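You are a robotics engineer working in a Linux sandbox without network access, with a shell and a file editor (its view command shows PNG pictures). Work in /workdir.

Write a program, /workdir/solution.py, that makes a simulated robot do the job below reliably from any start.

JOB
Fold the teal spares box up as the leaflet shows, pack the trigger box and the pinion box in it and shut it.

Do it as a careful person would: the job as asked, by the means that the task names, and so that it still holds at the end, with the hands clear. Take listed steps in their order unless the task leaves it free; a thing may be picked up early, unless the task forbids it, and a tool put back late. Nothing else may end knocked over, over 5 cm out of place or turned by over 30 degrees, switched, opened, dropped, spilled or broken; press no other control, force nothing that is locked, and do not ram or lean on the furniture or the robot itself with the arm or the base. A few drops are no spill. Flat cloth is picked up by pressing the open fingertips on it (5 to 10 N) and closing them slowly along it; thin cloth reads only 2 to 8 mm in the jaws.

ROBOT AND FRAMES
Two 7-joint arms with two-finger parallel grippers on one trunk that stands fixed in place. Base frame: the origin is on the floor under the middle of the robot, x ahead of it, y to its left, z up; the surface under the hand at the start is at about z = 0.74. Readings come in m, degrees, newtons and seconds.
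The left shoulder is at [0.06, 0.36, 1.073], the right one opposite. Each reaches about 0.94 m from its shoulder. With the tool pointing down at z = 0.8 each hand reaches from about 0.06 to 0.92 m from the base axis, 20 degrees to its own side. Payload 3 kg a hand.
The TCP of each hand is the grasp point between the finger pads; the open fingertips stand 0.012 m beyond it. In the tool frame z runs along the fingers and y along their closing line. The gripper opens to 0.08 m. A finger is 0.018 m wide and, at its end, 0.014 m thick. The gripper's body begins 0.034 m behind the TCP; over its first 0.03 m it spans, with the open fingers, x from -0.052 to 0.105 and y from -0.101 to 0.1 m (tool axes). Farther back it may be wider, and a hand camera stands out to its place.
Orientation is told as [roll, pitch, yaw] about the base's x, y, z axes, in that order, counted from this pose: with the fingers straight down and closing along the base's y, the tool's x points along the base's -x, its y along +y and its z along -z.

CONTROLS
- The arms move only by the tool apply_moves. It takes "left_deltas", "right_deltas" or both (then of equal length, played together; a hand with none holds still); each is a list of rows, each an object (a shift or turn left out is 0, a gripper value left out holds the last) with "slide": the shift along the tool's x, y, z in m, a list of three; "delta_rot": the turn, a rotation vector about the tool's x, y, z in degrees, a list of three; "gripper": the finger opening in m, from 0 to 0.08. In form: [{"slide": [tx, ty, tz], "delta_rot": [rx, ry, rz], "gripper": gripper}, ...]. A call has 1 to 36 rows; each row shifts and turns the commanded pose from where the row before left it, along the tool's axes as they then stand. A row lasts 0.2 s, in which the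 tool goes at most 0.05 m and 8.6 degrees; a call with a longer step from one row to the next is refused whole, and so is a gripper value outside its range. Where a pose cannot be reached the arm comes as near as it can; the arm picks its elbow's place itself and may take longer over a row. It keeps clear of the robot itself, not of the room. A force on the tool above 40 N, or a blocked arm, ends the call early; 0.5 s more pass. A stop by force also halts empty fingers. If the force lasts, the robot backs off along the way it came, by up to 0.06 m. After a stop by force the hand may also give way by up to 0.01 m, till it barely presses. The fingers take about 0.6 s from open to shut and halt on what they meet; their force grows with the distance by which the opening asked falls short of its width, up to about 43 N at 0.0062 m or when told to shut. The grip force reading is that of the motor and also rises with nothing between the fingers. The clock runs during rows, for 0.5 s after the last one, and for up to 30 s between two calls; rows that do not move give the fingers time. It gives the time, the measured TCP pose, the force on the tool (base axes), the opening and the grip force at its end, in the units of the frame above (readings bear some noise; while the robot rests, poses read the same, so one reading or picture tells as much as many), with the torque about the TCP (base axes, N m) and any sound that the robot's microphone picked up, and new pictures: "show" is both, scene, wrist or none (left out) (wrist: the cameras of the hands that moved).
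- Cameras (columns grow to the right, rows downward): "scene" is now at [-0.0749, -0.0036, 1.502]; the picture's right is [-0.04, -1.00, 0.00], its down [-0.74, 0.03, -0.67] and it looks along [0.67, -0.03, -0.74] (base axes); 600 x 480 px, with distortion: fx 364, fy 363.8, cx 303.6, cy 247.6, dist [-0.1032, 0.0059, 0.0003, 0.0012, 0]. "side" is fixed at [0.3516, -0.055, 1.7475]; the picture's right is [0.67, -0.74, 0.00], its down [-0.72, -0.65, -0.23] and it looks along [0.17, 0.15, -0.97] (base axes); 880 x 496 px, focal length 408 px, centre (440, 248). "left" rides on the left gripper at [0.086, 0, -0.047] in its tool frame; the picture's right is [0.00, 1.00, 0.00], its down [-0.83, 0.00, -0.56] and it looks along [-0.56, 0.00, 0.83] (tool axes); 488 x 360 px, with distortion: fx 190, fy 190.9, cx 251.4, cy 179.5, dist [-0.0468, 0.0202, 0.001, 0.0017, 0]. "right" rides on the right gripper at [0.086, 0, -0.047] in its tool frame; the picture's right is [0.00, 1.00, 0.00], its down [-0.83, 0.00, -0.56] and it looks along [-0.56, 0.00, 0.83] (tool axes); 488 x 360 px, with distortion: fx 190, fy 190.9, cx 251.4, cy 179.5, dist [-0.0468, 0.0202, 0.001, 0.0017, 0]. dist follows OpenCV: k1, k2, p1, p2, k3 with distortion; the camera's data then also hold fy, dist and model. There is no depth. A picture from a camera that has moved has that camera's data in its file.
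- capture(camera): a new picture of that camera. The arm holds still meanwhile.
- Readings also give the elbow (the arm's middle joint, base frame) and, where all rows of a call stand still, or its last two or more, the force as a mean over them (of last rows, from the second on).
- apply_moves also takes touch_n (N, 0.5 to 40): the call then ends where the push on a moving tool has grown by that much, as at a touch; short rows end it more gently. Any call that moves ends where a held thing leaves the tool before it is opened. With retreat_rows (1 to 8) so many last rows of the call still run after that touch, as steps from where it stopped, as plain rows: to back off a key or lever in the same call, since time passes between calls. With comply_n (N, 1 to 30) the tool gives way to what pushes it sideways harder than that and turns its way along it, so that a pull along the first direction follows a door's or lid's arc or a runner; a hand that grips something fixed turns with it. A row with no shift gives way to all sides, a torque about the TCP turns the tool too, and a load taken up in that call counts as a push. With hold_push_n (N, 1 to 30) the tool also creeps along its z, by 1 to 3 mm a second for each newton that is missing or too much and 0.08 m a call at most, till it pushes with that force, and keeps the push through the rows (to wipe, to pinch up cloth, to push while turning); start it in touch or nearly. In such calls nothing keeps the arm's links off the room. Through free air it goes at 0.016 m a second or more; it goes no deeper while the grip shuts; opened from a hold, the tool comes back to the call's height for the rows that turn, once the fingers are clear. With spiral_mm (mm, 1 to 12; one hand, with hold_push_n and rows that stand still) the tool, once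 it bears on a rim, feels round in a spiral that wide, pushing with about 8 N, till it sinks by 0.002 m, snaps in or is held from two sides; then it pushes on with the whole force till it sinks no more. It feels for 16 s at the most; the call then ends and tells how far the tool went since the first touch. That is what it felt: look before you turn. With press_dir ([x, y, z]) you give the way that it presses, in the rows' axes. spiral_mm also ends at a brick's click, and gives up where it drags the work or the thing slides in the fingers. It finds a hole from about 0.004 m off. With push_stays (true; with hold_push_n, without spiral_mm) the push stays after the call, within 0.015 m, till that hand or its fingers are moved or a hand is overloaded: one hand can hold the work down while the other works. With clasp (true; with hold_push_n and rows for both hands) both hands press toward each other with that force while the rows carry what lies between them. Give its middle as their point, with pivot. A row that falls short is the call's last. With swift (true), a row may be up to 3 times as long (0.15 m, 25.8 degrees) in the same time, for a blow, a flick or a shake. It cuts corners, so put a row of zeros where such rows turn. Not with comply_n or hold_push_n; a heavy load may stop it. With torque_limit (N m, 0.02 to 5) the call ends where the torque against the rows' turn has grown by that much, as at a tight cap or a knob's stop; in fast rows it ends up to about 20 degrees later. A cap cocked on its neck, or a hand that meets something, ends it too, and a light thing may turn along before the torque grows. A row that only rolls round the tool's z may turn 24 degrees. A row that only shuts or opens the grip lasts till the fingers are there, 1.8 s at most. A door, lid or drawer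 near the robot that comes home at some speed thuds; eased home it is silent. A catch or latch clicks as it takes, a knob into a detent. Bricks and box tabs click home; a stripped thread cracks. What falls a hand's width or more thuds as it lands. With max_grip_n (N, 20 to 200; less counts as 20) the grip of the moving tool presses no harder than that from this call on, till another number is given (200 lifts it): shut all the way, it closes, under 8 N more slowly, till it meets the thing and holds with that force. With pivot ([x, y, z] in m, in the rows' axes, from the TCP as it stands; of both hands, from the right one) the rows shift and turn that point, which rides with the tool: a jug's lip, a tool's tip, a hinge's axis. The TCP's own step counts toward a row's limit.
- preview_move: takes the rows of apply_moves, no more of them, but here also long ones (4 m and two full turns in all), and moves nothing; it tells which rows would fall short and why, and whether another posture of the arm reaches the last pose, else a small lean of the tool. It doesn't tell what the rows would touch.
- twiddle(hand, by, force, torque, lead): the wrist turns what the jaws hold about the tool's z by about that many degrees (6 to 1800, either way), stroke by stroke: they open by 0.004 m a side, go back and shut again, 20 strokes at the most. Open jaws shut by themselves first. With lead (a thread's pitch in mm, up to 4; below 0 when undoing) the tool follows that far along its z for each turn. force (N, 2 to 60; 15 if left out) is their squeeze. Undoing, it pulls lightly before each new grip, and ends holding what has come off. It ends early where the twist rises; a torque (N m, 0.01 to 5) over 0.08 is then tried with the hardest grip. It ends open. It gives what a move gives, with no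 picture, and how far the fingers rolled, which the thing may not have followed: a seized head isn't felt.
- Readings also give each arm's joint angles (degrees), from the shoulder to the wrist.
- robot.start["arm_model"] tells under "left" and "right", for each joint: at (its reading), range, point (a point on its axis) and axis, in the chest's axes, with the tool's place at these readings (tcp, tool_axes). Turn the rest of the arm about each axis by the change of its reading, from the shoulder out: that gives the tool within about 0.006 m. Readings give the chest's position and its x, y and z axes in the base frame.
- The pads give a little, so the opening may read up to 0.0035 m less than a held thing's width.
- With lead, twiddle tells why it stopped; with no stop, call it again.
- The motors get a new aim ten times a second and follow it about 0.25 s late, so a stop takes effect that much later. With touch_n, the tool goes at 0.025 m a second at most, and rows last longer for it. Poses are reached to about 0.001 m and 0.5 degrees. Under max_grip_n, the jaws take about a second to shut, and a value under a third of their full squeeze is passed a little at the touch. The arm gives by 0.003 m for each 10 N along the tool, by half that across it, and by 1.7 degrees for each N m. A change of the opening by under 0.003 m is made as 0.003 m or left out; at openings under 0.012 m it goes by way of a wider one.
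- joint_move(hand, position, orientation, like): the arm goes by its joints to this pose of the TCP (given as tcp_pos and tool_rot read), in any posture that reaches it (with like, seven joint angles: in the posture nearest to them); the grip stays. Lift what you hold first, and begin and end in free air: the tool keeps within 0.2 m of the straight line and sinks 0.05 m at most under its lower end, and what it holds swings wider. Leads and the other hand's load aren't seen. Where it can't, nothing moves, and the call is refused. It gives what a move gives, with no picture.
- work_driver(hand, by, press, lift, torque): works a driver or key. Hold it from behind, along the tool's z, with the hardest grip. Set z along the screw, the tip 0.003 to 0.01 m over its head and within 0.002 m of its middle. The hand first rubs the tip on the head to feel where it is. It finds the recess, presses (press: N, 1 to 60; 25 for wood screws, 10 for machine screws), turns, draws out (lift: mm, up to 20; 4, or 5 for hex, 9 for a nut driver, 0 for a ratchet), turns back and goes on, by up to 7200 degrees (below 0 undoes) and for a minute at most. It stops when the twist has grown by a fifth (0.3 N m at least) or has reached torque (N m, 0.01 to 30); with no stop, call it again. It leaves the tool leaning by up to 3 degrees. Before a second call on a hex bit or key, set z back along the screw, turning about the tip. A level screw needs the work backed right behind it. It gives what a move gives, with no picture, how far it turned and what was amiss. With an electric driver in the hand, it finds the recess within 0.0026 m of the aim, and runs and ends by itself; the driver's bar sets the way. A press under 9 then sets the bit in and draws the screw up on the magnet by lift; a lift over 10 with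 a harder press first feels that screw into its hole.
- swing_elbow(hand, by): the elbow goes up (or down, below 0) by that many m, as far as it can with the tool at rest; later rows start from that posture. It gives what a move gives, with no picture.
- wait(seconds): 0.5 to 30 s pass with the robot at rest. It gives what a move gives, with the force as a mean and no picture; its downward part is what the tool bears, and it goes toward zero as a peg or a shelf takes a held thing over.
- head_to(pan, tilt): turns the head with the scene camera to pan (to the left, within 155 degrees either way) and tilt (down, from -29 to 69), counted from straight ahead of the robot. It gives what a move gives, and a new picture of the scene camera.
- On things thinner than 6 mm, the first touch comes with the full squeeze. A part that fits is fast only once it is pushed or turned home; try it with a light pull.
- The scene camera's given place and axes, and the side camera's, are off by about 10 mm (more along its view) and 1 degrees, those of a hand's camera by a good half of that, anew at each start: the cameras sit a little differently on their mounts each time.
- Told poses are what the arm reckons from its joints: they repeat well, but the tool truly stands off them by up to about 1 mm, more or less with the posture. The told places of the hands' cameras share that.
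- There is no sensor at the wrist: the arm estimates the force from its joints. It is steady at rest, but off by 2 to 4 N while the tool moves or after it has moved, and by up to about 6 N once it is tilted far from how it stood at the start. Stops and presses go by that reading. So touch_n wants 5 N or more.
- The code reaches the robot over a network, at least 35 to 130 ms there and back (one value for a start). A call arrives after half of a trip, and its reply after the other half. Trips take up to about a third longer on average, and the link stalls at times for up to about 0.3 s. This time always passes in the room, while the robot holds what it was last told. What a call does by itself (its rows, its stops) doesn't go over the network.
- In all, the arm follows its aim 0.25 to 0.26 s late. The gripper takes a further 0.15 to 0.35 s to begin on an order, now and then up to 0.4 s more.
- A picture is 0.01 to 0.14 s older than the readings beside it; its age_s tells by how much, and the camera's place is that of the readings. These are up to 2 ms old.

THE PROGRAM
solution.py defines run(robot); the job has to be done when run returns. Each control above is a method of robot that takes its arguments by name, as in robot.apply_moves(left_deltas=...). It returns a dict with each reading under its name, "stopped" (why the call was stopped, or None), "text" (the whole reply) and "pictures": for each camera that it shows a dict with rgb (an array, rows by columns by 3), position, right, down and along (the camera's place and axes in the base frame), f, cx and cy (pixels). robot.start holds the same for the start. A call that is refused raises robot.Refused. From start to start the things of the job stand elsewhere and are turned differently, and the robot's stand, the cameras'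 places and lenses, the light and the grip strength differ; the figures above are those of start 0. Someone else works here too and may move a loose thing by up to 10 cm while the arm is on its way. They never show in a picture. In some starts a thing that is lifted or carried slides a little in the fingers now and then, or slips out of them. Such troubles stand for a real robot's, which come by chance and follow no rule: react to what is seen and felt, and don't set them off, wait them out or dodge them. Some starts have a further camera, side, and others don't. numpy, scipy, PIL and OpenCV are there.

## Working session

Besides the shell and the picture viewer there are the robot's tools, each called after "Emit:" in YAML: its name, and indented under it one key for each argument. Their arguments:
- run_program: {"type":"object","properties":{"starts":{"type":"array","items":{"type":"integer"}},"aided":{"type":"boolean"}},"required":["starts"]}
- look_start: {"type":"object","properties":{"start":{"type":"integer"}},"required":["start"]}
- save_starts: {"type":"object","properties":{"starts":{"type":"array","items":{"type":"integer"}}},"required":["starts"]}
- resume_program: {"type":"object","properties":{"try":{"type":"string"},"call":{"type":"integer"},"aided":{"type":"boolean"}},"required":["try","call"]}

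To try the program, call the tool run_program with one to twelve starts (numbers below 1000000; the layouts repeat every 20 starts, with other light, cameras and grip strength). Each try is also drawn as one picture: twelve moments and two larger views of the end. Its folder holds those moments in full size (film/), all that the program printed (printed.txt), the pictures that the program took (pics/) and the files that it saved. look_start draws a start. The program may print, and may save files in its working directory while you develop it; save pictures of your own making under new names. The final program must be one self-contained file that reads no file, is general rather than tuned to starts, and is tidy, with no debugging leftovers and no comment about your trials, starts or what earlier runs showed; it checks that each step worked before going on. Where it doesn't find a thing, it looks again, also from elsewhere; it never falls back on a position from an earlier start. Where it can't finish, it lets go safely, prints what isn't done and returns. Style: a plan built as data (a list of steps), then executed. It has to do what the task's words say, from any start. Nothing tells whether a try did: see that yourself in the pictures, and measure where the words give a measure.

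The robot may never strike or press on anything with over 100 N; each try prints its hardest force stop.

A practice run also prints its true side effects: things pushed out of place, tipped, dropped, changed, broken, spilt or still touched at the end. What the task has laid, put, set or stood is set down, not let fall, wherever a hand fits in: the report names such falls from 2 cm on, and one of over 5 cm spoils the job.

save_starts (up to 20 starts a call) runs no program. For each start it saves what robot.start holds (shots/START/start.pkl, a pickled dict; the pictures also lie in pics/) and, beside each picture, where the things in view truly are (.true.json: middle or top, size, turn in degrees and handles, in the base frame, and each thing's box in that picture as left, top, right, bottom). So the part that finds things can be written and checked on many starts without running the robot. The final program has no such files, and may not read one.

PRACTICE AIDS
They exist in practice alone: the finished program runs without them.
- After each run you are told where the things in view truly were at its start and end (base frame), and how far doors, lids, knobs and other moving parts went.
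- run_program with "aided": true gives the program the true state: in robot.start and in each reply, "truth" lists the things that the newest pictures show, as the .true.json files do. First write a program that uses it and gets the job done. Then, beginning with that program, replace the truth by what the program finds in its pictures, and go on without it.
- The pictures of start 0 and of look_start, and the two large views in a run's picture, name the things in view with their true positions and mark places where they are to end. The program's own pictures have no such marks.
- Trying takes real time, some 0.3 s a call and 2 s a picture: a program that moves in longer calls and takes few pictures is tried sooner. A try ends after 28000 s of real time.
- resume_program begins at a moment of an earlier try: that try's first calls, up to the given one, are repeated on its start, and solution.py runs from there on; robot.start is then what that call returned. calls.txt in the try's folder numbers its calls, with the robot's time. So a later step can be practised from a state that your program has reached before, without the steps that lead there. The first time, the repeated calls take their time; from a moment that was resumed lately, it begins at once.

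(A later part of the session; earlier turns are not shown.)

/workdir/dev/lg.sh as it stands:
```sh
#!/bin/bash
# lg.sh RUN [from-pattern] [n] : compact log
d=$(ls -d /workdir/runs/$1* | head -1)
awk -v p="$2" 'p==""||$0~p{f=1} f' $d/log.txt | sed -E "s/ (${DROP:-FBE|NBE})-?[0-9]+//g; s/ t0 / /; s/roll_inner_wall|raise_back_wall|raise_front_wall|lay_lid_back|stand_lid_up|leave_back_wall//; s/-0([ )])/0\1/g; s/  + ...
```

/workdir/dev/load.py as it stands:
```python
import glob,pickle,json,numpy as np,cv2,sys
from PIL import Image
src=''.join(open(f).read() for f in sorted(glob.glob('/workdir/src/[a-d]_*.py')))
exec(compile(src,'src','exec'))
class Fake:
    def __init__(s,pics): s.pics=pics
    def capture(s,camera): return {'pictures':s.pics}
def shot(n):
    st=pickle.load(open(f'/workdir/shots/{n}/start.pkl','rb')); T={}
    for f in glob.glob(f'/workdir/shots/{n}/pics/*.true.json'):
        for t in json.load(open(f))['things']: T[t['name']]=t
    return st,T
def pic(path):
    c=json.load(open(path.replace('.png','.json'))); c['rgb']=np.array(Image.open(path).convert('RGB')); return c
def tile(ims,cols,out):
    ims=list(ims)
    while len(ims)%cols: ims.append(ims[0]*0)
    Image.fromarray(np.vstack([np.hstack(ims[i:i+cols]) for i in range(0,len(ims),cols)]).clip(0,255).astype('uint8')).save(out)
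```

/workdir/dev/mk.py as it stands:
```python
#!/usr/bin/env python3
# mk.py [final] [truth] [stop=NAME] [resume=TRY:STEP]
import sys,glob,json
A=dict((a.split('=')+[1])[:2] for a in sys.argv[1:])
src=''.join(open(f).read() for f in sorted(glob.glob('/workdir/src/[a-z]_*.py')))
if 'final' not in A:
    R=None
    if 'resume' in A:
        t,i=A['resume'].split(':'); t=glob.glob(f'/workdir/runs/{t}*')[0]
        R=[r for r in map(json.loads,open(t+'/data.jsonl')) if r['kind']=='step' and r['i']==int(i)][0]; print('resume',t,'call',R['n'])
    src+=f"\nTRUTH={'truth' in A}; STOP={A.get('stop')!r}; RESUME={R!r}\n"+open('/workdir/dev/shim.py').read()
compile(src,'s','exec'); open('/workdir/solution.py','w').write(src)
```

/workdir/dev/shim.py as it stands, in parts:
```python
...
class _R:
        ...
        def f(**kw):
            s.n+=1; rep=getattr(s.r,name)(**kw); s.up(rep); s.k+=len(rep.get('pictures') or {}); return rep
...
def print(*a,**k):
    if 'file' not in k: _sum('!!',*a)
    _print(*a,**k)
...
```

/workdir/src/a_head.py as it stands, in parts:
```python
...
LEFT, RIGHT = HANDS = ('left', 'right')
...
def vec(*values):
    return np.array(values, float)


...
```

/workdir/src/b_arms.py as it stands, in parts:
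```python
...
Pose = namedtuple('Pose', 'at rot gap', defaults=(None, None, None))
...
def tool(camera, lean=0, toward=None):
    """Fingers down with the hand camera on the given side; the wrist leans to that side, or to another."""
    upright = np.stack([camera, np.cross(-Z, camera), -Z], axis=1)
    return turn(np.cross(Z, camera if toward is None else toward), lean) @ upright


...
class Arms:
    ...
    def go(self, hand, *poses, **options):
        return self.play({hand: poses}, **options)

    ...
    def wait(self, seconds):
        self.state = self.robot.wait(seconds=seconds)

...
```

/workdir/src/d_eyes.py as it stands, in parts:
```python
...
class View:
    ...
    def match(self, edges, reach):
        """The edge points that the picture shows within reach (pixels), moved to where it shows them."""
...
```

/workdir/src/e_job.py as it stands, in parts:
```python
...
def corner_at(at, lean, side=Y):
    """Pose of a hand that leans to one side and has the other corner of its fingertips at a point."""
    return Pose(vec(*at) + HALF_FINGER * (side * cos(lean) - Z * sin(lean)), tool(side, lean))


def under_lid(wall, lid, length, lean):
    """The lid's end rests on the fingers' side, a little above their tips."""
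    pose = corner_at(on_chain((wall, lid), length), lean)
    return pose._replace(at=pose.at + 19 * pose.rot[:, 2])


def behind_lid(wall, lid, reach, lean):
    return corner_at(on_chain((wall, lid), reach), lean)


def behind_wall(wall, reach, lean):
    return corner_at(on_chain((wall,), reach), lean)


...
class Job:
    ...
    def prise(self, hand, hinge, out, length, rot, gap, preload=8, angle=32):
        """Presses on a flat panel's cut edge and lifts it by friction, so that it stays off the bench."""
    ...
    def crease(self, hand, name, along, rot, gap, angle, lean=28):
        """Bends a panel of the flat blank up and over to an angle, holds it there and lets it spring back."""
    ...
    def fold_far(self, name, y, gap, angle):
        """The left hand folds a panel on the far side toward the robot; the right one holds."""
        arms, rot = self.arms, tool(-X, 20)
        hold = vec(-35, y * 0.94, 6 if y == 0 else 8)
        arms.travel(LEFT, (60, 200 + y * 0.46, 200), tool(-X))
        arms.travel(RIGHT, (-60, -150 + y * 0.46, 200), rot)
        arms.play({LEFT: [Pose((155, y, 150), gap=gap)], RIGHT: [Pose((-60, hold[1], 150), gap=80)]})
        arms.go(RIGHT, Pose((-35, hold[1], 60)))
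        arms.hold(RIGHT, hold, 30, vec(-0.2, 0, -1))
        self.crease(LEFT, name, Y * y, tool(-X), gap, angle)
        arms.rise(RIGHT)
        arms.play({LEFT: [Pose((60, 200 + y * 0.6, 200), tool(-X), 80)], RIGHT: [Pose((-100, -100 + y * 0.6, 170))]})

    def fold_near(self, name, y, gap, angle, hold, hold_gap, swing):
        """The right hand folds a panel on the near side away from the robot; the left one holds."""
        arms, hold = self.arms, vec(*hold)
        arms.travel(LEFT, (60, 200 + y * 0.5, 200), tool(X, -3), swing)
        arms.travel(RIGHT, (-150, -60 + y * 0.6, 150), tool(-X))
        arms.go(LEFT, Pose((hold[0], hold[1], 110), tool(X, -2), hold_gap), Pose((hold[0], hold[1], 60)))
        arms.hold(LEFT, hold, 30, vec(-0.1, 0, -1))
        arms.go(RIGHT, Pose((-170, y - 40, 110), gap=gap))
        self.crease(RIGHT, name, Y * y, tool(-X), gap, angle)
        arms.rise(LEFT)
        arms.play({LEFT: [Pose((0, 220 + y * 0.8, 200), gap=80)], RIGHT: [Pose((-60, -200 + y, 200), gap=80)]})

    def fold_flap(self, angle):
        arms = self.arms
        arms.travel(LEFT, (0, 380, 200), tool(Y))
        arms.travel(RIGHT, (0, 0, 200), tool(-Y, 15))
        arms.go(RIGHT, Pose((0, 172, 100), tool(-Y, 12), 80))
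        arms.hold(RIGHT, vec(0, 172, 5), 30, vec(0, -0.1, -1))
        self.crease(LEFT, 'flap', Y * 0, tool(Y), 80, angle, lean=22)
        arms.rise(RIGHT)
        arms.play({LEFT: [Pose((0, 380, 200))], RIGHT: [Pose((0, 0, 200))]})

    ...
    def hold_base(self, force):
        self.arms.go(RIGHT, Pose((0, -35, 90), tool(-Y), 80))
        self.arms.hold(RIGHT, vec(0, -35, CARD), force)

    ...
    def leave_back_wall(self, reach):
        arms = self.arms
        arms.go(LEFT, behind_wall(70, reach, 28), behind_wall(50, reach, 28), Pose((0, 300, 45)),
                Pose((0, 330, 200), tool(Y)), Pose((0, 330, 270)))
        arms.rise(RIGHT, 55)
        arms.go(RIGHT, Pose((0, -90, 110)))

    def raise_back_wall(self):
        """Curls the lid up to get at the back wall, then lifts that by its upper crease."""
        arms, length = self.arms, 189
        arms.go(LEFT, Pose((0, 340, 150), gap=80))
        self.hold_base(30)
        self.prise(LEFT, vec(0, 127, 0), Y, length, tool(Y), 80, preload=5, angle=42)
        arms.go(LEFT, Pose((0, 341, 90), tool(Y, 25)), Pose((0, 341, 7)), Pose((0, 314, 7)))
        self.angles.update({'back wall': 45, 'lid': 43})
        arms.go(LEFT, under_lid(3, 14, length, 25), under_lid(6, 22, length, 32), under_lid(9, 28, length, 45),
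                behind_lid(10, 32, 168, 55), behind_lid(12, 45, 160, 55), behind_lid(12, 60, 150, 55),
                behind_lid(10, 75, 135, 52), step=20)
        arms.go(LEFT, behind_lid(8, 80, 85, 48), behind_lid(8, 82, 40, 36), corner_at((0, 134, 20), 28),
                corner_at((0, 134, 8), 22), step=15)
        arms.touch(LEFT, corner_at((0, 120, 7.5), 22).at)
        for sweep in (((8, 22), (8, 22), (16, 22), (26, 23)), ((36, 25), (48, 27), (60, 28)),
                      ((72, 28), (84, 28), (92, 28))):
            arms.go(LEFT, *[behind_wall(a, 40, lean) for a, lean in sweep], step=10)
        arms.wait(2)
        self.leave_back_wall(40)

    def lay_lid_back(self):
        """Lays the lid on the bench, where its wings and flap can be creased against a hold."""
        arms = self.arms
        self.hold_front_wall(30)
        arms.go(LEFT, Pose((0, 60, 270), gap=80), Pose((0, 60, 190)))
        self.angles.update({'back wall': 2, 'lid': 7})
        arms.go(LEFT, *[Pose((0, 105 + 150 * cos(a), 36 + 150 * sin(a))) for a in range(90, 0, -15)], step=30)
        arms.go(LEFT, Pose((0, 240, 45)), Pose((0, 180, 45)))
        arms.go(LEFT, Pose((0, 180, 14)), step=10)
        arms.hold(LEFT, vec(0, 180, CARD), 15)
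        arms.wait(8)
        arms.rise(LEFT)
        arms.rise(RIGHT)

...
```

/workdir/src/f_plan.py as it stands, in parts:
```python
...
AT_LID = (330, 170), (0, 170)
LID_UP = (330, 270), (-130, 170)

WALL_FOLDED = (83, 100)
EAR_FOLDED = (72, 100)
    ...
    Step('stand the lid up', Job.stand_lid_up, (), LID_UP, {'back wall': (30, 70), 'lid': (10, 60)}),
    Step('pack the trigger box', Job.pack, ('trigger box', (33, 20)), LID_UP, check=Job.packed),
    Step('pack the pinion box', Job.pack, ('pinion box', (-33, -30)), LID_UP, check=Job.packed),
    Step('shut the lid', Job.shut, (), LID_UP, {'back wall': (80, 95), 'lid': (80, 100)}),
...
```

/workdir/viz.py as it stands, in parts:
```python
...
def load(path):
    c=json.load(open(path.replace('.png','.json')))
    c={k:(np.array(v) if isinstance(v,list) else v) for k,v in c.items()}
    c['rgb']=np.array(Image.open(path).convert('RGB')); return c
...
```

Emit:
resume_program:
  try: "065_start8"
  call: 212
  aided: true

```text
start 8: the program ran to its end; ended at 487 s after 86 calls; force stops 2, the hardest at 45 N; side effects: none; picture: runs/066_start8/film.png
truly, at the start (base frame, m): teal spares box middle [0.447, 0.072, 0.741], turned -11.0 degrees; trigger box middle [0.687, -0.098, 0.754], turned -43.0 degrees; teal spares box inside top [0.448, 0.074, 0.743], turned -11.0 degrees; pinion box middle [0.533, -0.199, 0.756], turned -24.0 degrees; box leaflet middle [0.792, 0.195, 0.873], turned -66.0 degrees; teal spares box right lid wing middle [0.589, 0.255, 0.741], turned to 0.0 degrees (shut 90.0, open 0.0); teal spares box lid middle [0.486, 0.272, 0.741], turned to 0.0 degrees (shut 90.0, open 0.0); teal spares box right back ear middle [0.579, 0.152, 0.741], turned to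 0.0 degrees (shut 90.0, open 0.0); teal spares box lid flap middle [0.504, 0.365, 0.741], turned to 0.0 degrees (shut 90.0, open 0.0); teal spares box right front ear middle [0.539, -0.054, 0.741], turned to -0.0 degrees (shut 90.0, open 0.0); teal spares box inner wall middle [0.417, -0.08, 0.741], turned to 0.0 degrees (shut 90.0, open 0.0); teal spares box back wall middle [0.467, 0.175, 0.741], turned to -0.0 degrees (shut 90.0, open 0.0); teal spares box wall top middle [0.422, -0.055, 0.741], turned to -0.0 degrees (shut 90.0, open 0.0); teal spares box front wall middle [0.427, -0.03, 0.741], turned to -0.0 degrees (shut 90.0, open 0.0); teal spares box left lid wing middle [0.384, 0.295, 0.741], turned to 0.0 degrees (shut 90.0, open 0.0); teal spares box right side middle [0.559, 0.051, 0.741], turned to 0.0 degrees (shut 90.0, open 0.0)
truly, at the end (base frame, m): teal spares box middle [0.506, 0.012, 0.741], turned 13.0 degrees; trigger box middle [0.662, -0.251, 0.754], turned 13.0 degrees; teal spares box inside top [0.506, 0.014, 0.743], turned 13.0 degrees; pinion box middle [0.533, -0.199, 0.756], turned -24.0 degrees; teal spares box lid flap middle [0.449, 0.256, 0.86], turned to 1.3 degrees (shut 90.0, open 0.0); red gasket middle [0.556, -0.541, 0.751], turned -81.0 degrees; teal spares box lid middle [0.464, 0.19, 0.795], turned to 43.7 degrees (shut 90.0, open 0.0); teal spares box right lid wing middle [0.565, 0.216, 0.797], turned to 0.1 degrees (shut 90.0, open 0.0); teal spares box left lid wing middle [0.362, 0.167, 0.797], turned to 0.4 degrees (shut 90.0, open 0.0); teal spacer ring middle [0.71, -0.517, 0.744], turned -87.0 degrees; brass ring gear middle [0.579, -0.686, 0.745], turned -91.0 degrees; teal spares box back wall middle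 [0.482, 0.114, 0.742], turned to 0.0 degrees (shut 90.0, open 0.0); teal spares box right back ear middle [0.552, 0.108, 0.764], turned to 81.0 degrees (shut 90.0, open 0.0); teal spares box left front ear middle [0.463, -0.078, 0.764], turned to 89.6 degrees (shut 90.0, open 0.0); teal spares box left back ear middle [0.423, 0.075, 0.764], turned to 84.9 degrees (shut 90.0, open 0.0)
truly, parts that move: teal spares box right lid wing turns from 90 (shut) to 0 (open) degrees: 0 at the start, 0 to 0.1 on the way, 0.1 at the end; teal spares box lid turns from 90 (shut) to 0 (open) degrees: 0 at the start, -0.2 to 96.4 on the way, 43.7 at the end; teal spares box right back ear turns from 90 (shut) to 0 (open) degrees: 0 at the start, 0 to 81.4 on the way, 81 at the end; teal spares box lid flap turns from 90 (shut) to 0 (open) degrees: 0 at the start, -0.1 to 4.4 on the way, 1.3 at the end; teal spares box right front ear turns from 90 (shut) to 0 (open) degrees: -0 at the start, -0 to 97.4 on the way, 89.6 at the end; teal spares box inner wall turns from 90 (shut) to 0 (open) degrees: 0 at the start, 0 to 108.5 on the way, 89.4 at the end; teal spares box back wall turns from 90 (shut) to 0 (open) degrees: -0 at the start, -0 to 9.2 on the way, 0 at the end; teal spares box wall top turns from 90 (shut) to 0 (open) degrees: -0 at the start, -0 to 97.5 on the way, 89.7 at the end
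raise the back wall: stopped in row 2 (left hand): the force on the tool passed its limit at 40 N (the readings are from after the stop); the commanded pose is now the measured one
raise the back wall: a hand met nothing where it should have
raise the back wall: a hand met nothing where it should have
Could not raise the back wall: a hand met nothing where it should have
Not done: raise the back wall, lay the lid back, fold the far wing, fold the near wing, fold the flap, stand the lid up, pack the trigger box, pack the pinion box, shut the lid, press the lid level
```

```bash
cd /workdir && cut -c1-220 runs/$(ls runs | tail -1)/sum.txt
```

```text
10 @212 seat its tabs
  look True 0.92 err (-0.2 1.0 0.6) NFE84/90 FW88/89
11 @224 raise the back wall
!! raise the back wall: stopped in row 2 (left hand): the force on the tool passed its limit at 40 N (the readings are from after the stop); the commanded pose is now the measured one
  look False 0.24 err (1.3 51.5 1.0) FS94/90 NS86/90 NFE84/90 BW20/-0 LID46/44
  look True 0.86 err (-0.5 2.4 0.3) FFE85/90 NFE82/90 BW1/-0 LID44/44
!! raise the back wall: a hand met nothing where it should have
  look True 0.85 err (-0.3 2.7 0.3) FFE84/90 NFE82/90 BW1/0 LID44/44
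!! raise the back wall: a hand met nothing where it should have
  look True 0.87 err (-0.3 2.6 0.1) FFE84/90 NFE83/90 BW1/0 LID43/44
!! Could not raise the back wall: a hand met nothing where it should have
!! Not done: raise the back wall, lay the lid back, fold the far wing, fold the near wing, fold the flap, stand the lid up, pack the trigger box, pack the pinion box, shut the lid, press the lid level
```

```bash
cd /workdir && DROP="FBE|NBE|FFE|NFE|FS|NS|FW|WT|IW" dev/lg.sh 066 "^## 11" 22; grep -n "" /dev/null; cat dev/e13.py | head -50
```

```text
## 11 @224 raise the back wall
[225] :1006 l(-1 340 150) F(0 -2 0) g80 b(0 -1 0) 
[226] hold_base:989 r(0 -35 90) F(0 -1 2) g80 b(0 -1 0) 
[227] hold_base:990 r(0 -35 14) F(-1 -1 2) g80 b(0 -1 0) 
[228] hold_base:990 r(0 -36 3) F(-1 0 2) g80 b(0 -1 0) TOUCH
[229] hold_base:990 r(0 -36 3) F(-8 -7 28) g80 b(0 -1 0) 
[230] prise:805 l(-2 330 6) F(-2 -2 0) g80 r(0 -36 3) F(-9 -7 31) g80 b(0 -1 0) 
[231] prise:806 l(-2 330 0) F(-1 -1 0) g80 r(0 -35 3) F(-8 -7 30) g80 b(0 -1 0) TOUCH
[232] prise:807 l(0 325 1) F(0 1 -2) g80 r(0 -35 3) F(-8 -7 30) g80 b(0 -1 0) TOUCH
[233] prise:811 l(0 275 129) F(-2 13 8) g80 r(1 -35 3) F(-7 -6 30) g80 b(1 -1 0) LID42 FL4 
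[234] prise:812 l(-1 330 126) F(0 -2 0) g80 r(1 -35 3) F(-9 -9 31) g80 b(1 -1 0) LID9 FL1 
[235] :1009 l(0 314 7) F(-1 1 2) g80 r(1 -35 3) F(-8 -6 30) g80 b(1 -1 0) LID9 FL1 
[236] :1011 l(0 146 136) F(0 2 4) g80 r(1 -35 3) F(-7 -6 30) g80 b(1 0 0) LID75 FL1 
[237] :1014 l(1 143 5) F(0 1 3) g80 r(1 -34 3) F(-6 -4 29) g80 b(1 0 0) BW7 LID92 FL1 
[238] :1016 l(1 135 4) F(1 1 1) g80 r(1 -34 3) F(-7 -5 30) g80 b(1 0 0) BW9 LID96 FL1 TOUCH
[239] :1019 l(1 134 3) F(1 0 2) g80 b(2 -62 0) BW2 LID61 FL1 STOP stopped in row 2 (left hand): the force on the tool passed its limit at 40 N 
## !! raise the back wall: stopped in row 2 (left hand): the force on the tool passed its limit at 40 N 
[240] let_go:1147 l(0 134 3) F(2 0 2) g80 b(2 -62 0) BW2 LID61 FL1 
[241] let_go:1148 l(0 135 169) F(0 1 -1) g80 b(2 -63 0) BW4 LID65 FL1 
[242] let_go:1147 r(1 -34 3) F(-1 1 1) g80 b(1 -64 0) BW4 LID66 FL1 
[243] let_go:1148 r(1 -35 169) F(0 1 0) g80 b(1 -69 0) BW4 LID64 FL1 
[244] stand_aside:706 l(451 429 280) F(-1 0 0) g80 r(420 -429 279) F(0 2 0) g80 b(506 12 13) LID44 FL1 
import re
def probe(d,h,wps):
    c=d.cmd[h]; r=d.rows(h,wps,step=5); d.cmd[h]=c
    t=d.r.preview_move(**{h+'_deltas':r})
    t=t['text'] if isinstance(t,dict) else str(t)
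    return t
def run(robot):
    d=D(robot); first=True
    for pl,lean in ((57,-2),(70,-2),(80,-2),(57,6),(70,6)):
        post(d,'right',(-200,20,120),tool(-X),50)
        try: post(d,'left',(35,218,90),tool(X,lean),pl)
        except Exception: continue
        for pr in (35,50,65):
          for y in (205,180):
            try: post(d,'right',(-220,y,86),tool(-X),pr)
            except Exception: continue
            t=probe(d,'right',[((-45,y,86),None)])
            if first: d.log(t[:600]); first=False
            m=re.search(r'row (\d+)',t)
            d.log('RES',pl,lean,pr,y,psis(d),-220+5*int(m.group(1)) if m else None, np.round(d.s['left_joint angles']),np.round(d.s['right_joint angles']))
```

```bash
cd /workdir && grep -n "^def " dev/fold.py; sed -n '/^def back/,/^def flatten/p' dev/fold.py | head -70; grep -h "BW" runs/051*/log.txt 2>/dev/null | sed -E 's/ (FS|NS|FFE|NFE|FBE|NBE|FW|WT|IW) ?-?[0-9.]+//g' | cut -c1-170 | tail -32
```

```text
2:def up(d,h,z=110):
5:def lift(d,h,H,u,L,R,g,key,pre=8,to=32):
16:def bend(d,h,H,u,L,R,a0,a1,dwell,tilt=28,z0=0.3):
33:def ear(d,h,sx,sy,R,a1=132,dwell=7,r=40,a0=-28,g=50):
45:def sides(d):
66:def ears(d):
78:def front(d):
100:def roll(d,x=0):
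130:def wings(d,aw=120):
151:def flap(d,af=170):
160:def holdtop(d,lean=30,f=20):
165:def lidpt(bw,lid,s,n=0):
169:def under(bw,lid,L,lean,e=19):
175:def corner(bw,lid,s,lean):
178:def cpt(y,z,lean):
180:def raise_lid(d,L,dwell=2):
199:def flatten(d):
210:def reraise(d,L=153):
[15] ramp: l (1.3 144.6 135.8) F(-1.0 0.7 -0.4) g80.0 box [ 1. -0.  1.] y9.0 t0 LS90 RS90 LBE86 RBE81 BW12 LID73 FL1
[16] slide: l (2.4 132.2 41.7) F(-0.6 2.1 0.4) g80.0 box [ 1. -0.  1.] y9.0 t0 LS90 RS90 LBE86 RBE81 BW11 LID83 FL1
[17] l28: l (-0.3 142.2 15.9) F(0.5 0.8 0.4) g80.0 box [ 1. -0.  1.] y9.0 t0 LS90 RS90 LBE86 RBE81 BW10 LID84 FL1
[18] l22: l (-0.9 142.0 5.4) F(-2.8 1.0 0.3) g80.0 box [ 1. -0.  1.] y9.0 t0 LS90 RS90 LBE86 RBE81 BW10 LID90 FL1
[19] touch: l (-0.7 134.4 5.5) F(-1.1 1.3 0.5) g80.0 box [ 1. -0.  1.] y9.0 t0 LS90 RS90 LBE86 RBE81 BW12 LID94 FL1 TOUCH
[20] pre: l (-0.4 133.9 3.4) F(-5.4 11.1 3.8) g80.0 box [ 1. -0.  1.] y9.0 t0 LS90 RS90 LBE86 RBE81 BW11 LID97 FL1
[21] b16: l (-0.4 132.8 8.0) F(-4.3 12.7 1.2) g80.0 box [ 1. -0.  1.] y9.0 t0 LS90 RS90 LBE86 RBE81 BW16 LID92 FL1
[22] b26: l (-0.1 130.2 14.8) F(-3.3 12.3 1.2) g80.0 box [ 1. -0.  1.] y9.0 t0 LS90 RS89 LBE85 RBE82 BW26 LID81 FL1
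[23] b36: l (0.1 126.2 20.7) F(-1.7 7.5 2.1) g80.0 box [ 1. -0.  1.] y9.0 t0 LS90 RS89 LBE86 RBE84 BW36 LID69 FL1
[24] b48: l (0.1 119.3 26.0) F(-1.0 4.9 0.4) g80.0 box [ 1. -0.  1.] y9.0 t0 LS90 RS89 LBE87 RBE86 BW48 LID55 FL1
[25] b60: l (-0.1 112.1 30.4) F(-2.5 3.4 0.2) g80.0 box [ 1. -0.  1.] y9.0 t0 LS90 RS89 LBE88 RBE87 BW59 LID54 FL1
[26] b72: l (-0.5 104.8 33.4) F(-1.4 3.3 -0.6) g80.0 box [ 1. -0.  1.] y9.0 t0 LS90 RS89 LBE88 RBE88 BW70 LID48 FL1
[27] b84: l (-0.0 94.9 37.3) F(-2.0 2.5 -1.9) g80.0 box [ 1. -0.  1.] y9.0 t0 LS90 RS89 LBE89 RBE89 BW85 LID28
[28] b94: l (0.2 90.8 37.4) F(-0.7 12.0 1.3) g80.0 box [ 1. -0.  1.] y9.0 t0 LS90 RS89 LBE91 RBE91 BW91 LID21
[29] wait: l (0.2 90.6 37.4) F(-0.5 12.0 1.6) g80.0 box [ 1. -0.  1.] y9.0 t0 LS90 RS89 LBE91 RBE91 BW91 LID21
[30] look side box [ 1. -0.  1.] y9.0 t0 LS90 RS89 LBE91 RBE91 BW91 LID21
[31] back: l (-1.0 329.9 270.9) F(-1.9 0.4 0.3) g80.0 box [ 1. -0.  1.] y9.0 t0 LS90 RS89 LBE87 RBE86 BW45 LID43
[32] look scene box [ 1. -0.  1.] y9.0 t0 LS90 RS89 LBE87 RBE86 BW45 LID43
[33] up: r (1.4 -34.5 97.0) F(-0.7 -0.4 0.6) g80.0 box [ 1. -0.  1.] y9.0 t0 LS90 RS89 LBE87 RBE86 BW45 LID43
[34] look side box [ 1. -0.  1.] y9.0 t0 LS90 RS89 LBE87 RBE86 BW45 LID43
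[35] look scene box [ 1. -0.  1.] y9.0 t0 LS90 RS89 LBE87 RBE86 BW45 LID43
```

```bash
cd /workdir && sed -n '160,225p' dev/fold.py; sed -n 236,240p runs/066_start8/calls.txt
```

```text
def holdtop(d,lean=30,f=20):
    R=tool(-Y,lean)
    d.go('right',((0,-80,110),R,80))
    d.hold('right',(0,-80,52),R,f=f)

def lidpt(bw,lid,s,n=0):
    """point s along the lid from its hinge, n outside of its middle plane"""
    a=bw+lid
    return V(0,81.5+45.5*c_(bw)+s*c_(a)+n*s_(a),1.5+45.5*s_(bw)+s*s_(a)-n*c_(a))
def under(bw,lid,L,lean,e=19):
    """fingertip pose whose inner face carries the lid's end e from the tip (or whose corner pushes its back)"""
    a=bw+lid; R=tool(Y,lean); f=-R[:,2]; n=V(0,c_(lean),-s_(lean))
    if a<=90-lean: return (lidpt(bw,lid,L,1.5)-f*e+n*9,R)
    k=1 if a<180-lean else -1
    return (lidpt(bw,lid,L-e,1.5)+n*9*k,R)
def corner(bw,lid,s,lean):
    R=tool(Y,lean); n=V(0,c_(lean),-s_(lean))
    return (lidpt(bw,lid,s,1.5)+n*9,R)
def cpt(y,z,lean):
    return (V(0,y+9*c_(lean),z-9*s_(lean)),tool(Y,lean))
def raise_lid(d,L,dwell=2):
    h='left'
    d.go('right',((0,-35,90),tool(-Y),80))
    d.hold('right',(0,-35,3),tool(-Y),f=30); d.frame()
    lift(d,h,V(0,127,0),Y,L,tool(Y),80,'LID',pre=5,to=42)
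    R=tool(Y,25)
    d.go(h,((0,127+L+25,90),R,80),((0,127+L+25,7),R),((0,127+L-2,7),R),tag='under')
    d.go(h,*[under(b,l,L,t) for b,l,t in ((3,14,25),(6,22,32),(9,28,45))],corner(10,32,L-21,55),corner(12,45,L-29,55),corner(12,60,L-39,55),corner(10,75,L-54,52),tag='ramp',step=20)
    d.go(h,corner(8,80,85,48),corner(8,82,40,36),cpt(134,20,28),cpt(134,8,22),tag='slide',step=15)
    d.go(h,cpt(120,7.5,22),touch_n=6,step=2,tag='touch')
    B=lambda b,t,r=40,lo=0: cpt(81.5+r*c_(b)+1.5*s_(b),1.5+r*s_(b)-lo,t)
    d.go(h,B(8,22),B(8,22),B(16,22),B(26,23),tag='b26',step=10)
    d.go(h,B(36,25),B(48,27),B(60,28),tag='b60',step=10)
    d.go(h,B(72,28),B(84,28),B(92,28),tag='b92',step=10)
    d.wait(dwell,[h])
    d.go(h,B(70,28),B(50,28),((0,300,45),None),((0,330,200),tool(Y)),((0,330,270),tool(Y)),tag='back')
    d.look()
    d.cmd['right']=d.pose('right')
    d.go('right',((0,-35,62),None),((0,-90,110),tool(-Y,20)),tag='off')
def flatten(d):
    h='left'; R=tool(Y)
    holdtop(d,30)
    d.go(h,((0,60,270),R),((0,60,190),R),tag='over')
    d.go(h,*[((0,105+150*c_(a),36+150*s_(a)),R) for a in (90,75,60,45,30,15)],tag='lay',step=30)
    d.go(h,((0,240,45),R),((0,180,45),R),tag='in')
    d.go(h,((0,180,14),R),tag='down',step=10)
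    d.hold(h,(0,180,3),R,f=15)
    d.wait(8,[h])
    up(d,h); up(d,'right'); d.look()

def reraise(d,L=153):
    h='left'
    d.go('right',((0,-35,90),tool(-Y),80))
    d.hold('right',(0,-35,3),tool(-Y),f=25); d.frame()
    R=tool(Y,25)
    d.go(h,((0,127+L+45,90),R,80),((0,127+L+40,7),R),((0,127+L-2,7),R),tag='under')
    d.go(h,*[under(b,l,L,t) for b,l,t in ((6,12,25),(12,17,32),(18,20,45))],corner(24,24,L-21,55),tag='ramp',step=20)
    d.go(h,corner(30,32,L-29,55),corner(35,40,L-39,55),corner(40,45,L-54,52),corner(45,42,60,45),tag='ramp',step=20)
    B=lambda b,t,r=35,lo=0: cpt(81.5+r*c_(b)+1.5*s_(b),1.5+r*s_(b)-lo,t)
    d.go(h,cpt(132,60,34),cpt(132,20,26),B(40,26),tag='down',step=15)
    d.go(h,B(60,28),B(75,28),B(92,28),tag='b92',step=10)
    d.wait(6,[h])
    d.go(h,B(70,28),B(50,28),((0,300,45),None),((0,330,200),tool(Y)),((0,330,270),tool(Y)),tag='back')
    d.cmd['right']=d.pose('right')
    d.go('right',((0,-35,62),None),((0,-90,110),tool(-Y,20)),tag='off')
236 397.7 s apply_moves
237 400.5 s apply_moves
238 402.6 s apply_moves
239 403.6 s apply_moves
240 405.3 s apply_moves
```

View /workdir/runs/066_start8/film.png

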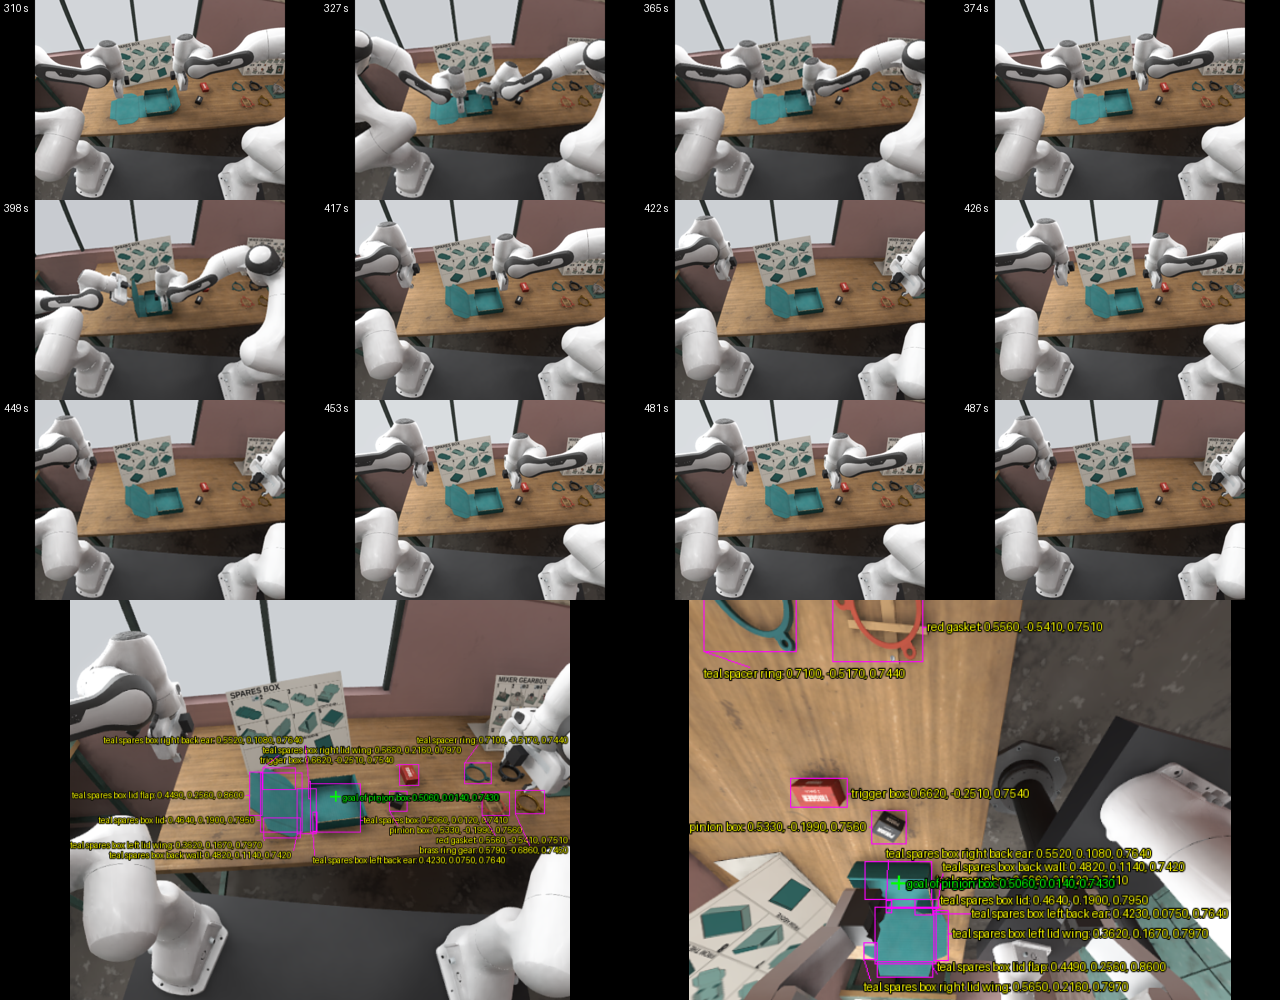

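```bash
cd /workdir && python3 - <<'E'
p='src/e_job.py'; s=open(p).read()
a=s.index("    def raise_back_wall(self):"); b=s.index("    def lay_lid_back(self")
s=s[:a]+'''    def raise_back_wall(self):
        """Curls the lid up to get at the back wall, then lifts that by its upper crease."""
        arms, length, slope = self.arms, 189, self.angles['back wall'] + self.angles['lid']
        arms.go(LEFT, Pose((0, 350, 150), gap=80))
        self.hold_base(28)
        if slope < 7:
            self.prise(LEFT, vec(0, 127, 0), Y, length, tool(Y), 80, preload=5, angle=42)
        self.angles.update({'back wall': 45, 'lid': 43})
        arms.go(LEFT, Pose((0, 341, 90), tool(Y, 25)), Pose((0, 341, 7)), Pose((0, 314, 7)))
        arms.go(LEFT, under_lid(3, 14, length, 25), under_lid(6, 22, length, 32), under_lid(9, 28, length, 45),
                behind_lid(10, 32, 168, 55), behind_lid(12, 45, 160, 55), behind_lid(12, 60, 150, 55),
                behind_lid(10, 75, 135, 52), step=20)
        arms.go(LEFT, behind_lid(8, 80, 85, 48), behind_lid(8, 82, 40, 36), corner_at((0, 134, 20), 28),
                corner_at((0, 134, 9), 22), step=15)
        arms.go(LEFT, corner_at((0, 126, 8.5), 22), corner_at((0, 122, 9), 22), corner_at((0, 120.5, 12.5), 22), step=2)
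        for sweep in (((26, 23), (36, 25), (48, 27), (60, 28)), ((72, 28), (84, 28), (92, 28))):
            arms.go(LEFT, *[behind_wall(a, 40, lean) for a, lean in sweep], step=5)
        arms.wait(2)
        self.leave_back_wall(40)

'''+s[b:]
open(p,'w').write(s)
E
python3 dev/mk.py resume=066_start8:11
```

```text
resume /workdir/runs/066_start8 call 224
```

Emit:
resume_program:
  try: "066_start8"
  call: 224
  aided: true

```text
start 8: the program ran to its end; ended at 737 s after 209 calls; force stops 0; side effects: none; picture: runs/067_start8/film.png
truly, at the start (base frame, m): teal spares box middle [0.447, 0.072, 0.741], turned -11.0 degrees; trigger box middle [0.687, -0.098, 0.754], turned -43.0 degrees; teal spares box inside top [0.448, 0.074, 0.743], turned -11.0 degrees; pinion box middle [0.533, -0.199, 0.756], turned -24.0 degrees; box leaflet middle [0.792, 0.195, 0.873], turned -66.0 degrees; teal spares box right lid wing middle [0.589, 0.255, 0.741], turned to 0.0 degrees (shut 90.0, open 0.0); teal spares box lid middle [0.486, 0.272, 0.741], turned to 0.0 degrees (shut 90.0, open 0.0); teal spares box right back ear middle [0.579, 0.152, 0.741], turned to 0.0 degrees (shut 90.0, open 0.0); teal spares box lid flap middle [0.504, 0.365, 0.741], turned to 0.0 degrees (shut 90.0, open 0.0); teal spares box right front ear middle [0.539, -0.054, 0.741], turned to -0.0 degrees (shut 90.0, open 0.0); teal spares box inner wall middle [0.417, -0.08, 0.741], turned to 0.0 degrees (shut 90.0, open 0.0); teal spares box back wall middle [0.467, 0.175, 0.741], turned to -0.0 degrees (shut 90.0, open 0.0); teal spares box wall top middle [0.422, -0.055, 0.741], turned to -0.0 degrees (shut 90.0, open 0.0); teal spares box front wall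 middle [0.427, -0.03, 0.741], turned to -0.0 degrees (shut 90.0, open 0.0); teal spares box left lid wing middle [0.384, 0.295, 0.741], turned to 0.0 degrees (shut 90.0, open 0.0); teal spares box right side middle [0.559, 0.051, 0.741], turned to 0.0 degrees (shut 90.0, open 0.0)
truly, at the end (base frame, m): teal spares box middle [0.489, 0.083, 0.741], turned 14.0 degrees; trigger box middle [0.517, 0.111, 0.757], turned 104.0 degrees; teal spares box inside top [0.489, 0.084, 0.743], turned 14.0 degrees; pinion box middle [0.465, 0.046, 0.759], turned 103.0 degrees; red gasket middle [0.556, -0.541, 0.751], turned -81.0 degrees; teal spares box back wall middle [0.47, 0.163, 0.764], turned to 87.2 degrees (shut 90.0, open 0.0); teal spares box right back ear middle [0.536, 0.175, 0.764], turned to 89.3 degrees (shut 90.0, open 0.0); teal spares box left back ear middle [0.407, 0.144, 0.764], turned to 89.4 degrees (shut 90.0, open 0.0); teal spacer ring middle [0.71, -0.517, 0.744], turned -87.0 degrees; brass ring gear middle [0.579, -0.686, 0.745], turned -91.0 degrees; teal spares box lid middle [0.488, 0.09, 0.787], turned to 92.7 degrees (shut 90.0, open 0.0); teal spares box right lid wing middle [0.573, 0.107, 0.769], turned to 90.0 degrees (shut 90.0, open 0.0); teal spares box right side middle [0.579, 0.104, 0.764], turned to 89.1 degrees (shut 90.0, open 0.0)
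truly, parts that move: teal spares box right lid wing turns from 90 (shut) to 0 (open) degrees: 0 at the start, 0 to 152.5 on the way, 90 at the end; teal spares box lid turns from 90 (shut) to 0 (open) degrees: 0 at the start, 0 to 92.8 on the way, 92.7 at the end; teal spares box right back ear turns from 90 (shut) to 0 (open) degrees: 0 at the start, 0 to 89.9 on the way, 89.3 at the end; teal spares box lid flap turns from 90 (shut) to 0 (open) degrees: 0 at the start, 0 to 112.1 on the way, 86.6 at the end; teal spares box right front ear turns from 90 (shut) to 0 (open) degrees: -0 at the start, -0 to -0 on the way, -0 at the end; teal spares box inner wall turns from 90 (shut) to 0 (open) degrees: 0 at the start, 0 to 91.3 on the way, 91.2 at the end; teal spares box back wall turns from 90 (shut) to 0 (open) degrees: -0 at the start, -0.1 to 90.4 on the way, 87.2 at the end; teal spares box wall top turns from 90 (shut) to 0 (open) degrees: -0 at the start, -0 to 89.8 on the way, 88.1 at the end
The spares box is folded, packed and shut.
```

```bash
cd /workdir && cut -c1-220 runs/$(ls runs | tail -1)/sum.txt
```

```text
11 @224 raise the back wall
  look True 0.80 err (-1.5 2.6 0.4) FBE90/85 NBE92/86 BW46/43 LID44/47
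12 @250 lay the lid back
  look True 0.89 err (-0.4 0.6 0.2) NBE90/85 BW3/2 LID7/7
13 @271 fold the far wing
  look True 0.88 err (0.3 0.7 0.4) NBE90/85 FWG92/90
14 @294 fold the near wing
  look True 0.88 err (0.1 1.0 0.3) NBE91/85 NWG88/90
15 @317 fold the flap
  look True 0.88 err (0.4 0.7 0.1) NBE90/85 FL63/65
16 @339 stand the lid up
  look True 0.88 err (0.2 2.0 -0.0) NBE95/86 BW46/44 LID21/22 FWG96/90 FL61/65
17 @359 pack the trigger box
  look True 0.90 err (0.4 2.1 0.1) FBE90/85 NBE96/86 FWG95/90 FL61/65
  item trigger box right ('(-1.5 8.0 -0.7)', (75, 45, 28)) (517 109 104)
18 @378 pack the pinion box
  look True 0.71 err (0.5 2.1 0.0) FBE91/85 NBE96/86 FWG96/90 FL61/65
  item pinion box right ('(-8.8 17.4 -87.4)', (50, 40, 32)) (465 44 104)
19 @397 shut the lid
  look True 0.96 err (-0.3 2.0 -0.0) NBE96/89 BW87/87 LID90/92 FWG98/90
20 @422 press the lid level
  look True 0.96 err (-0.5 2.6 -0.2) NBE96/89 BW88/87 LID89/93 FWG99/90
!! The spares box is folded, packed and shut.
```

```bash
cd /workdir
ls runs/067_start8/pics | tail -8; python3 - <<'E'
exec(open('/workdir/dev/load.py').read())
fs=sorted(glob.glob('/workdir/runs/067_start8/pics/*.png'))
sel=fs[-9:]
print([f.split('/')[-1] for f in sel])
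ims=[cv2.resize(np.array(Image.open(f).convert('RGB')),(488,360)) for f in sel]
tile(ims,3,'/workdir/pics/t.png')
E
```

```text
470_right.json
470_right.png
478_scene.json
478_scene.png
479_left.json
479_left.png
480_right.json
480_right.png
['442_left.png', '443_right.png', '444_right.png', '468_scene.png', '469_left.png', '470_right.png', '478_scene.png', '479_left.png', '480_right.png']
```

View /workdir/pics/t.png

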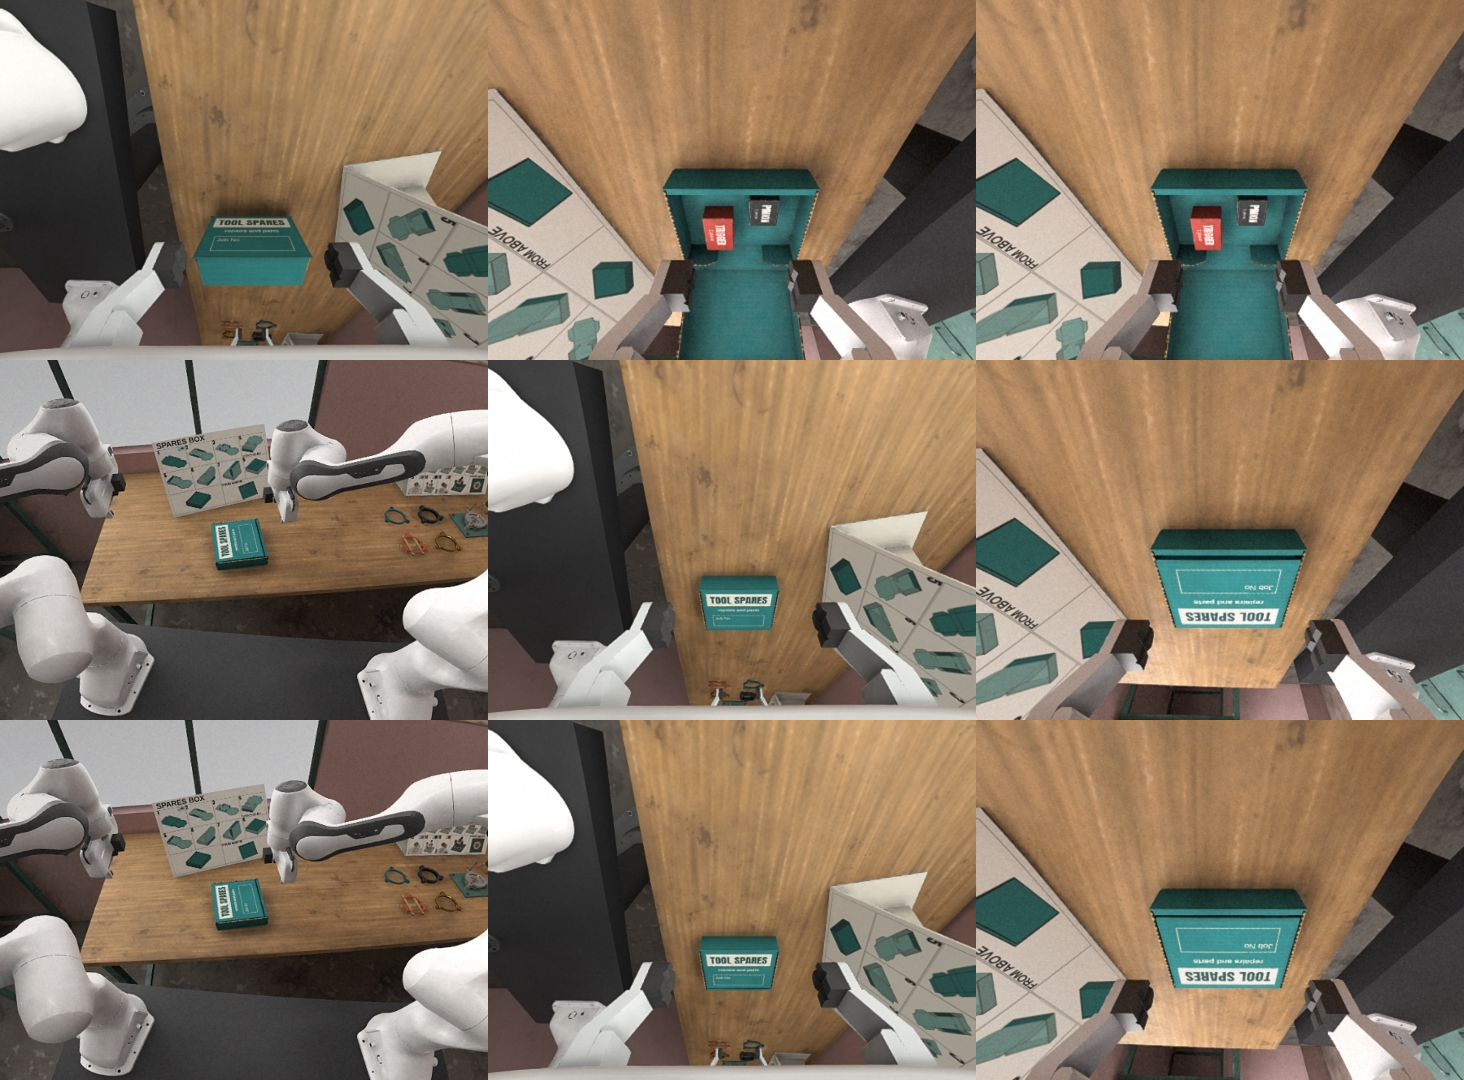

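```bash
cd /workdir && python3 - <<'E'
import re,glob,numpy as np
for d in ('063_start8','063_start17','067_start8'):
    print(d)
    for l in open(f'runs/{d}/log.txt'):
        Fs=[np.array(list(map(float,m.split()))) for m in re.findall(r'F\(([^)]*)\)',l)]
        if Fs and max(map(np.linalg.norm,Fs))>33.3: print('  ',re.sub(r' t0.*','',l.strip())[:130])
E
DROP="FBE|NBE|FFE|NFE|FS|NS|FW|WT|IW|FWG|NWG" dev/lg.sh 067 "^## 19" 26
```

```text
063_start8
063_start17
067_start8
## 19 @397 shut the lid
[398] T shut:1056 l(-1 330 200) F(-1 -3 3) g80 b(0 -2 0) BW44 LID22 FL65 
[399] hold_front_wall:993 r(0 -80 110) F(-1 1 1) g80 b(0 -2 0) BW44 LID22 FL65 
[400] hold_front_wall:994 r(0 -80 62) F(-1 0 2) g80 b(0 -2 0) BW44 LID22 FL65 
[401] hold_front_wall:994 r(0 -81 51) F(0 -1 2) g80 b(0 -2 0) BW44 LID22 FL65 TOUCH
[402] hold_front_wall:994 r(1 -81 50) F(-3 -2 17) g80 b(0 -2 0) BW44 LID22 FL65 
[403] shut:1059 l(0 156 116) F(0 2 3) g80 r(1 -80 50) F(-3 -3 21) g80 b(0 -2 0) BW53 LID30 FL65 
[404] shut:1062 l(-1 121 95) F(2 2 4) g80 r(1 -81 50) F(-3 -3 21) g80 b(0 -2 0) BW60 LID38 FL65 
[405] shut:1062 l(0 89 79) F(-1 2 2) g80 r(1 -81 50) F(-3 -2 21) g80 b(0 -2 0) BW69 LID48 FL65 
[406] shut:1062 l(0 66 67) F(2 3 3) g80 r(1 -81 50) F(-3 -2 20) g80 b(0 -2 0) BW78 LID54 FL65 
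[407] shut:1062 l(0 58 65) F(1 3 2) g80 r(1 -80 50) F(-2 -3 19) g80 b(0 -2 0) BW84 LID56 FL65 
[408] shut:1064 r(-1 -132 68) F(0 2 -1) g80 b(0 -2 0) BW84 LID56 FL65 
[409] shut:1065 r(0 -133 75) F(0 1 0) g80 b(0 -2 0) BW84 LID56 FL65 
[410] shut:1066 l(-1 50 54) F(0 1 2) g80 b(0 -2 0) BW90 LID69 FL65 
[411] shut:1067 r(0 -85 80) F(-1 -1 1) g80 b(0 -2 0) BW89 LID71 FL70 
[412] shut:1068 r(1 -70 72) F(-1 -4 1) g80 b(0 0 0) BW85 LID76 FL102 
[413] shut:1070 l(0 49 52) F(-1 3 3) g80 r(1 -74 63) F(-1 -3 2) g80 b(0 0 0) BW86 LID80 FL97 
[414] shut:1070 l(0 48 48) F(-2 3 2) g80 r(1 -77 52) F(-1 -2 3) g80 b(0 1 0) BW87 LID85 FL91 
[415] shut:1071 r(0 -157 84) F(0 1 -1) g80 b(0 0 0) BW86 LID85 FL91 
[416] shut:1072 l(0 45 43) F(-1 0 1) g80 b(-1 -1 0) BW87 LID92 FL88 
[417] shut:1074 l(-1 201 170) F(-1 -2 0) g80 b(-1 -1 0) BW87 LID92 FL88 
[418] T inspect:744 r(0 -130 170) F(0 0 -1) g80 b(-1 -1 0) BW87 LID92 FL88 
[419] T inspect:745 l(0 330 270) F(0 -2 0) g80 b(-1 -1 0) BW87 LID92 FL88 
## look True 0.96 err (-0.3 2.0 -0.0)/89 BW87/87 LID90/92/90
## 20 @422 press the lid level
[423] press_lid:1079 r(0 -70 70) F(0 0 1) g80 b(0 -2 0) BW87 LID92 FL88 
```

```bash
cd /workdir && sed -i 's/arms.hold(RIGHT, hold, 30/arms.hold(RIGHT, hold, 28/; s/arms.hold(LEFT, hold, 30/arms.hold(LEFT, hold, 28/; s/vec(0, 172, 5), 30/vec(0, 172, 5), 28/' src/e_job.py && python3 - <<'E'
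p='src/f_plan.py'; s=open(p).read()
s=s.replace("LID_UP = (330, 270), (-130, 170)\n","LID_UP = (330, 270), (-130, 170)\nINTO_TRAY = (330, 270), (-40, 170)\n")
s=s.replace("(33, 20)), LID_UP","(33, 20)), INTO_TRAY").replace("(-33, -30)), LID_UP","(-33, -30)), INTO_TRAY")
open(p,'w').write(s)
E
python3 dev/mk.py; cat > dev/sm.py <<'E'
#!/usr/bin/env python3
# sm.py RUN : one compact block per start
import sys,glob,re
for d in sorted(glob.glob(f'/workdir/runs/{sys.argv[1]}*'),key=lambda d:int(d.split('start')[1])):
    out=[]; step=''; key=[]
    for l in open(d+'/sum.txt'):
        l=l.rstrip()
        m=re.match(r'(\d+) @(\d+)',l)
        if m: step=f'{m[1]}@{m[2]}'; n=int(m[1]); continue
        if l.startswith('!!'):
            if 'Not done' not in l: out.append(f'  {step} '+re.sub(r'\(the readings.*','',l)[:150])
        elif 'look' in l:
            w=l.split(); err=list(map(float,re.search(r'err \(([^)]*)\)',l)[1].split()))
            K={4:'FS',5:'NS',6:'FFE|NFE',7:'FBE|NBE',8:'FW',9:'FW',11:'BW|LID',12:'BW|LID',13:'FWG',14:'NWG',15:'FL',16:'BW|LID',19:'BW|LID',20:'BW|LID'}.get(n)
            if K: key+= [x for x in w if re.match(f'({K})-?\\d',x)]
            if w[1]=='False' or float(w[2])<0.65 or max(map(abs,err[:2]))>3 or abs(err[2])>1.2: out.append(f'  {step}'+l[:150])
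        elif l.startswith('cal'):
            if 'False' in l: out.append(l)
        else: out.append(f'  {step}'+l[:150])
    print(d.split('/')[-1],' '.join(key)); print('\n'.join(out))
E
chmod +x dev/sm.py
```

```text
(no output)
```

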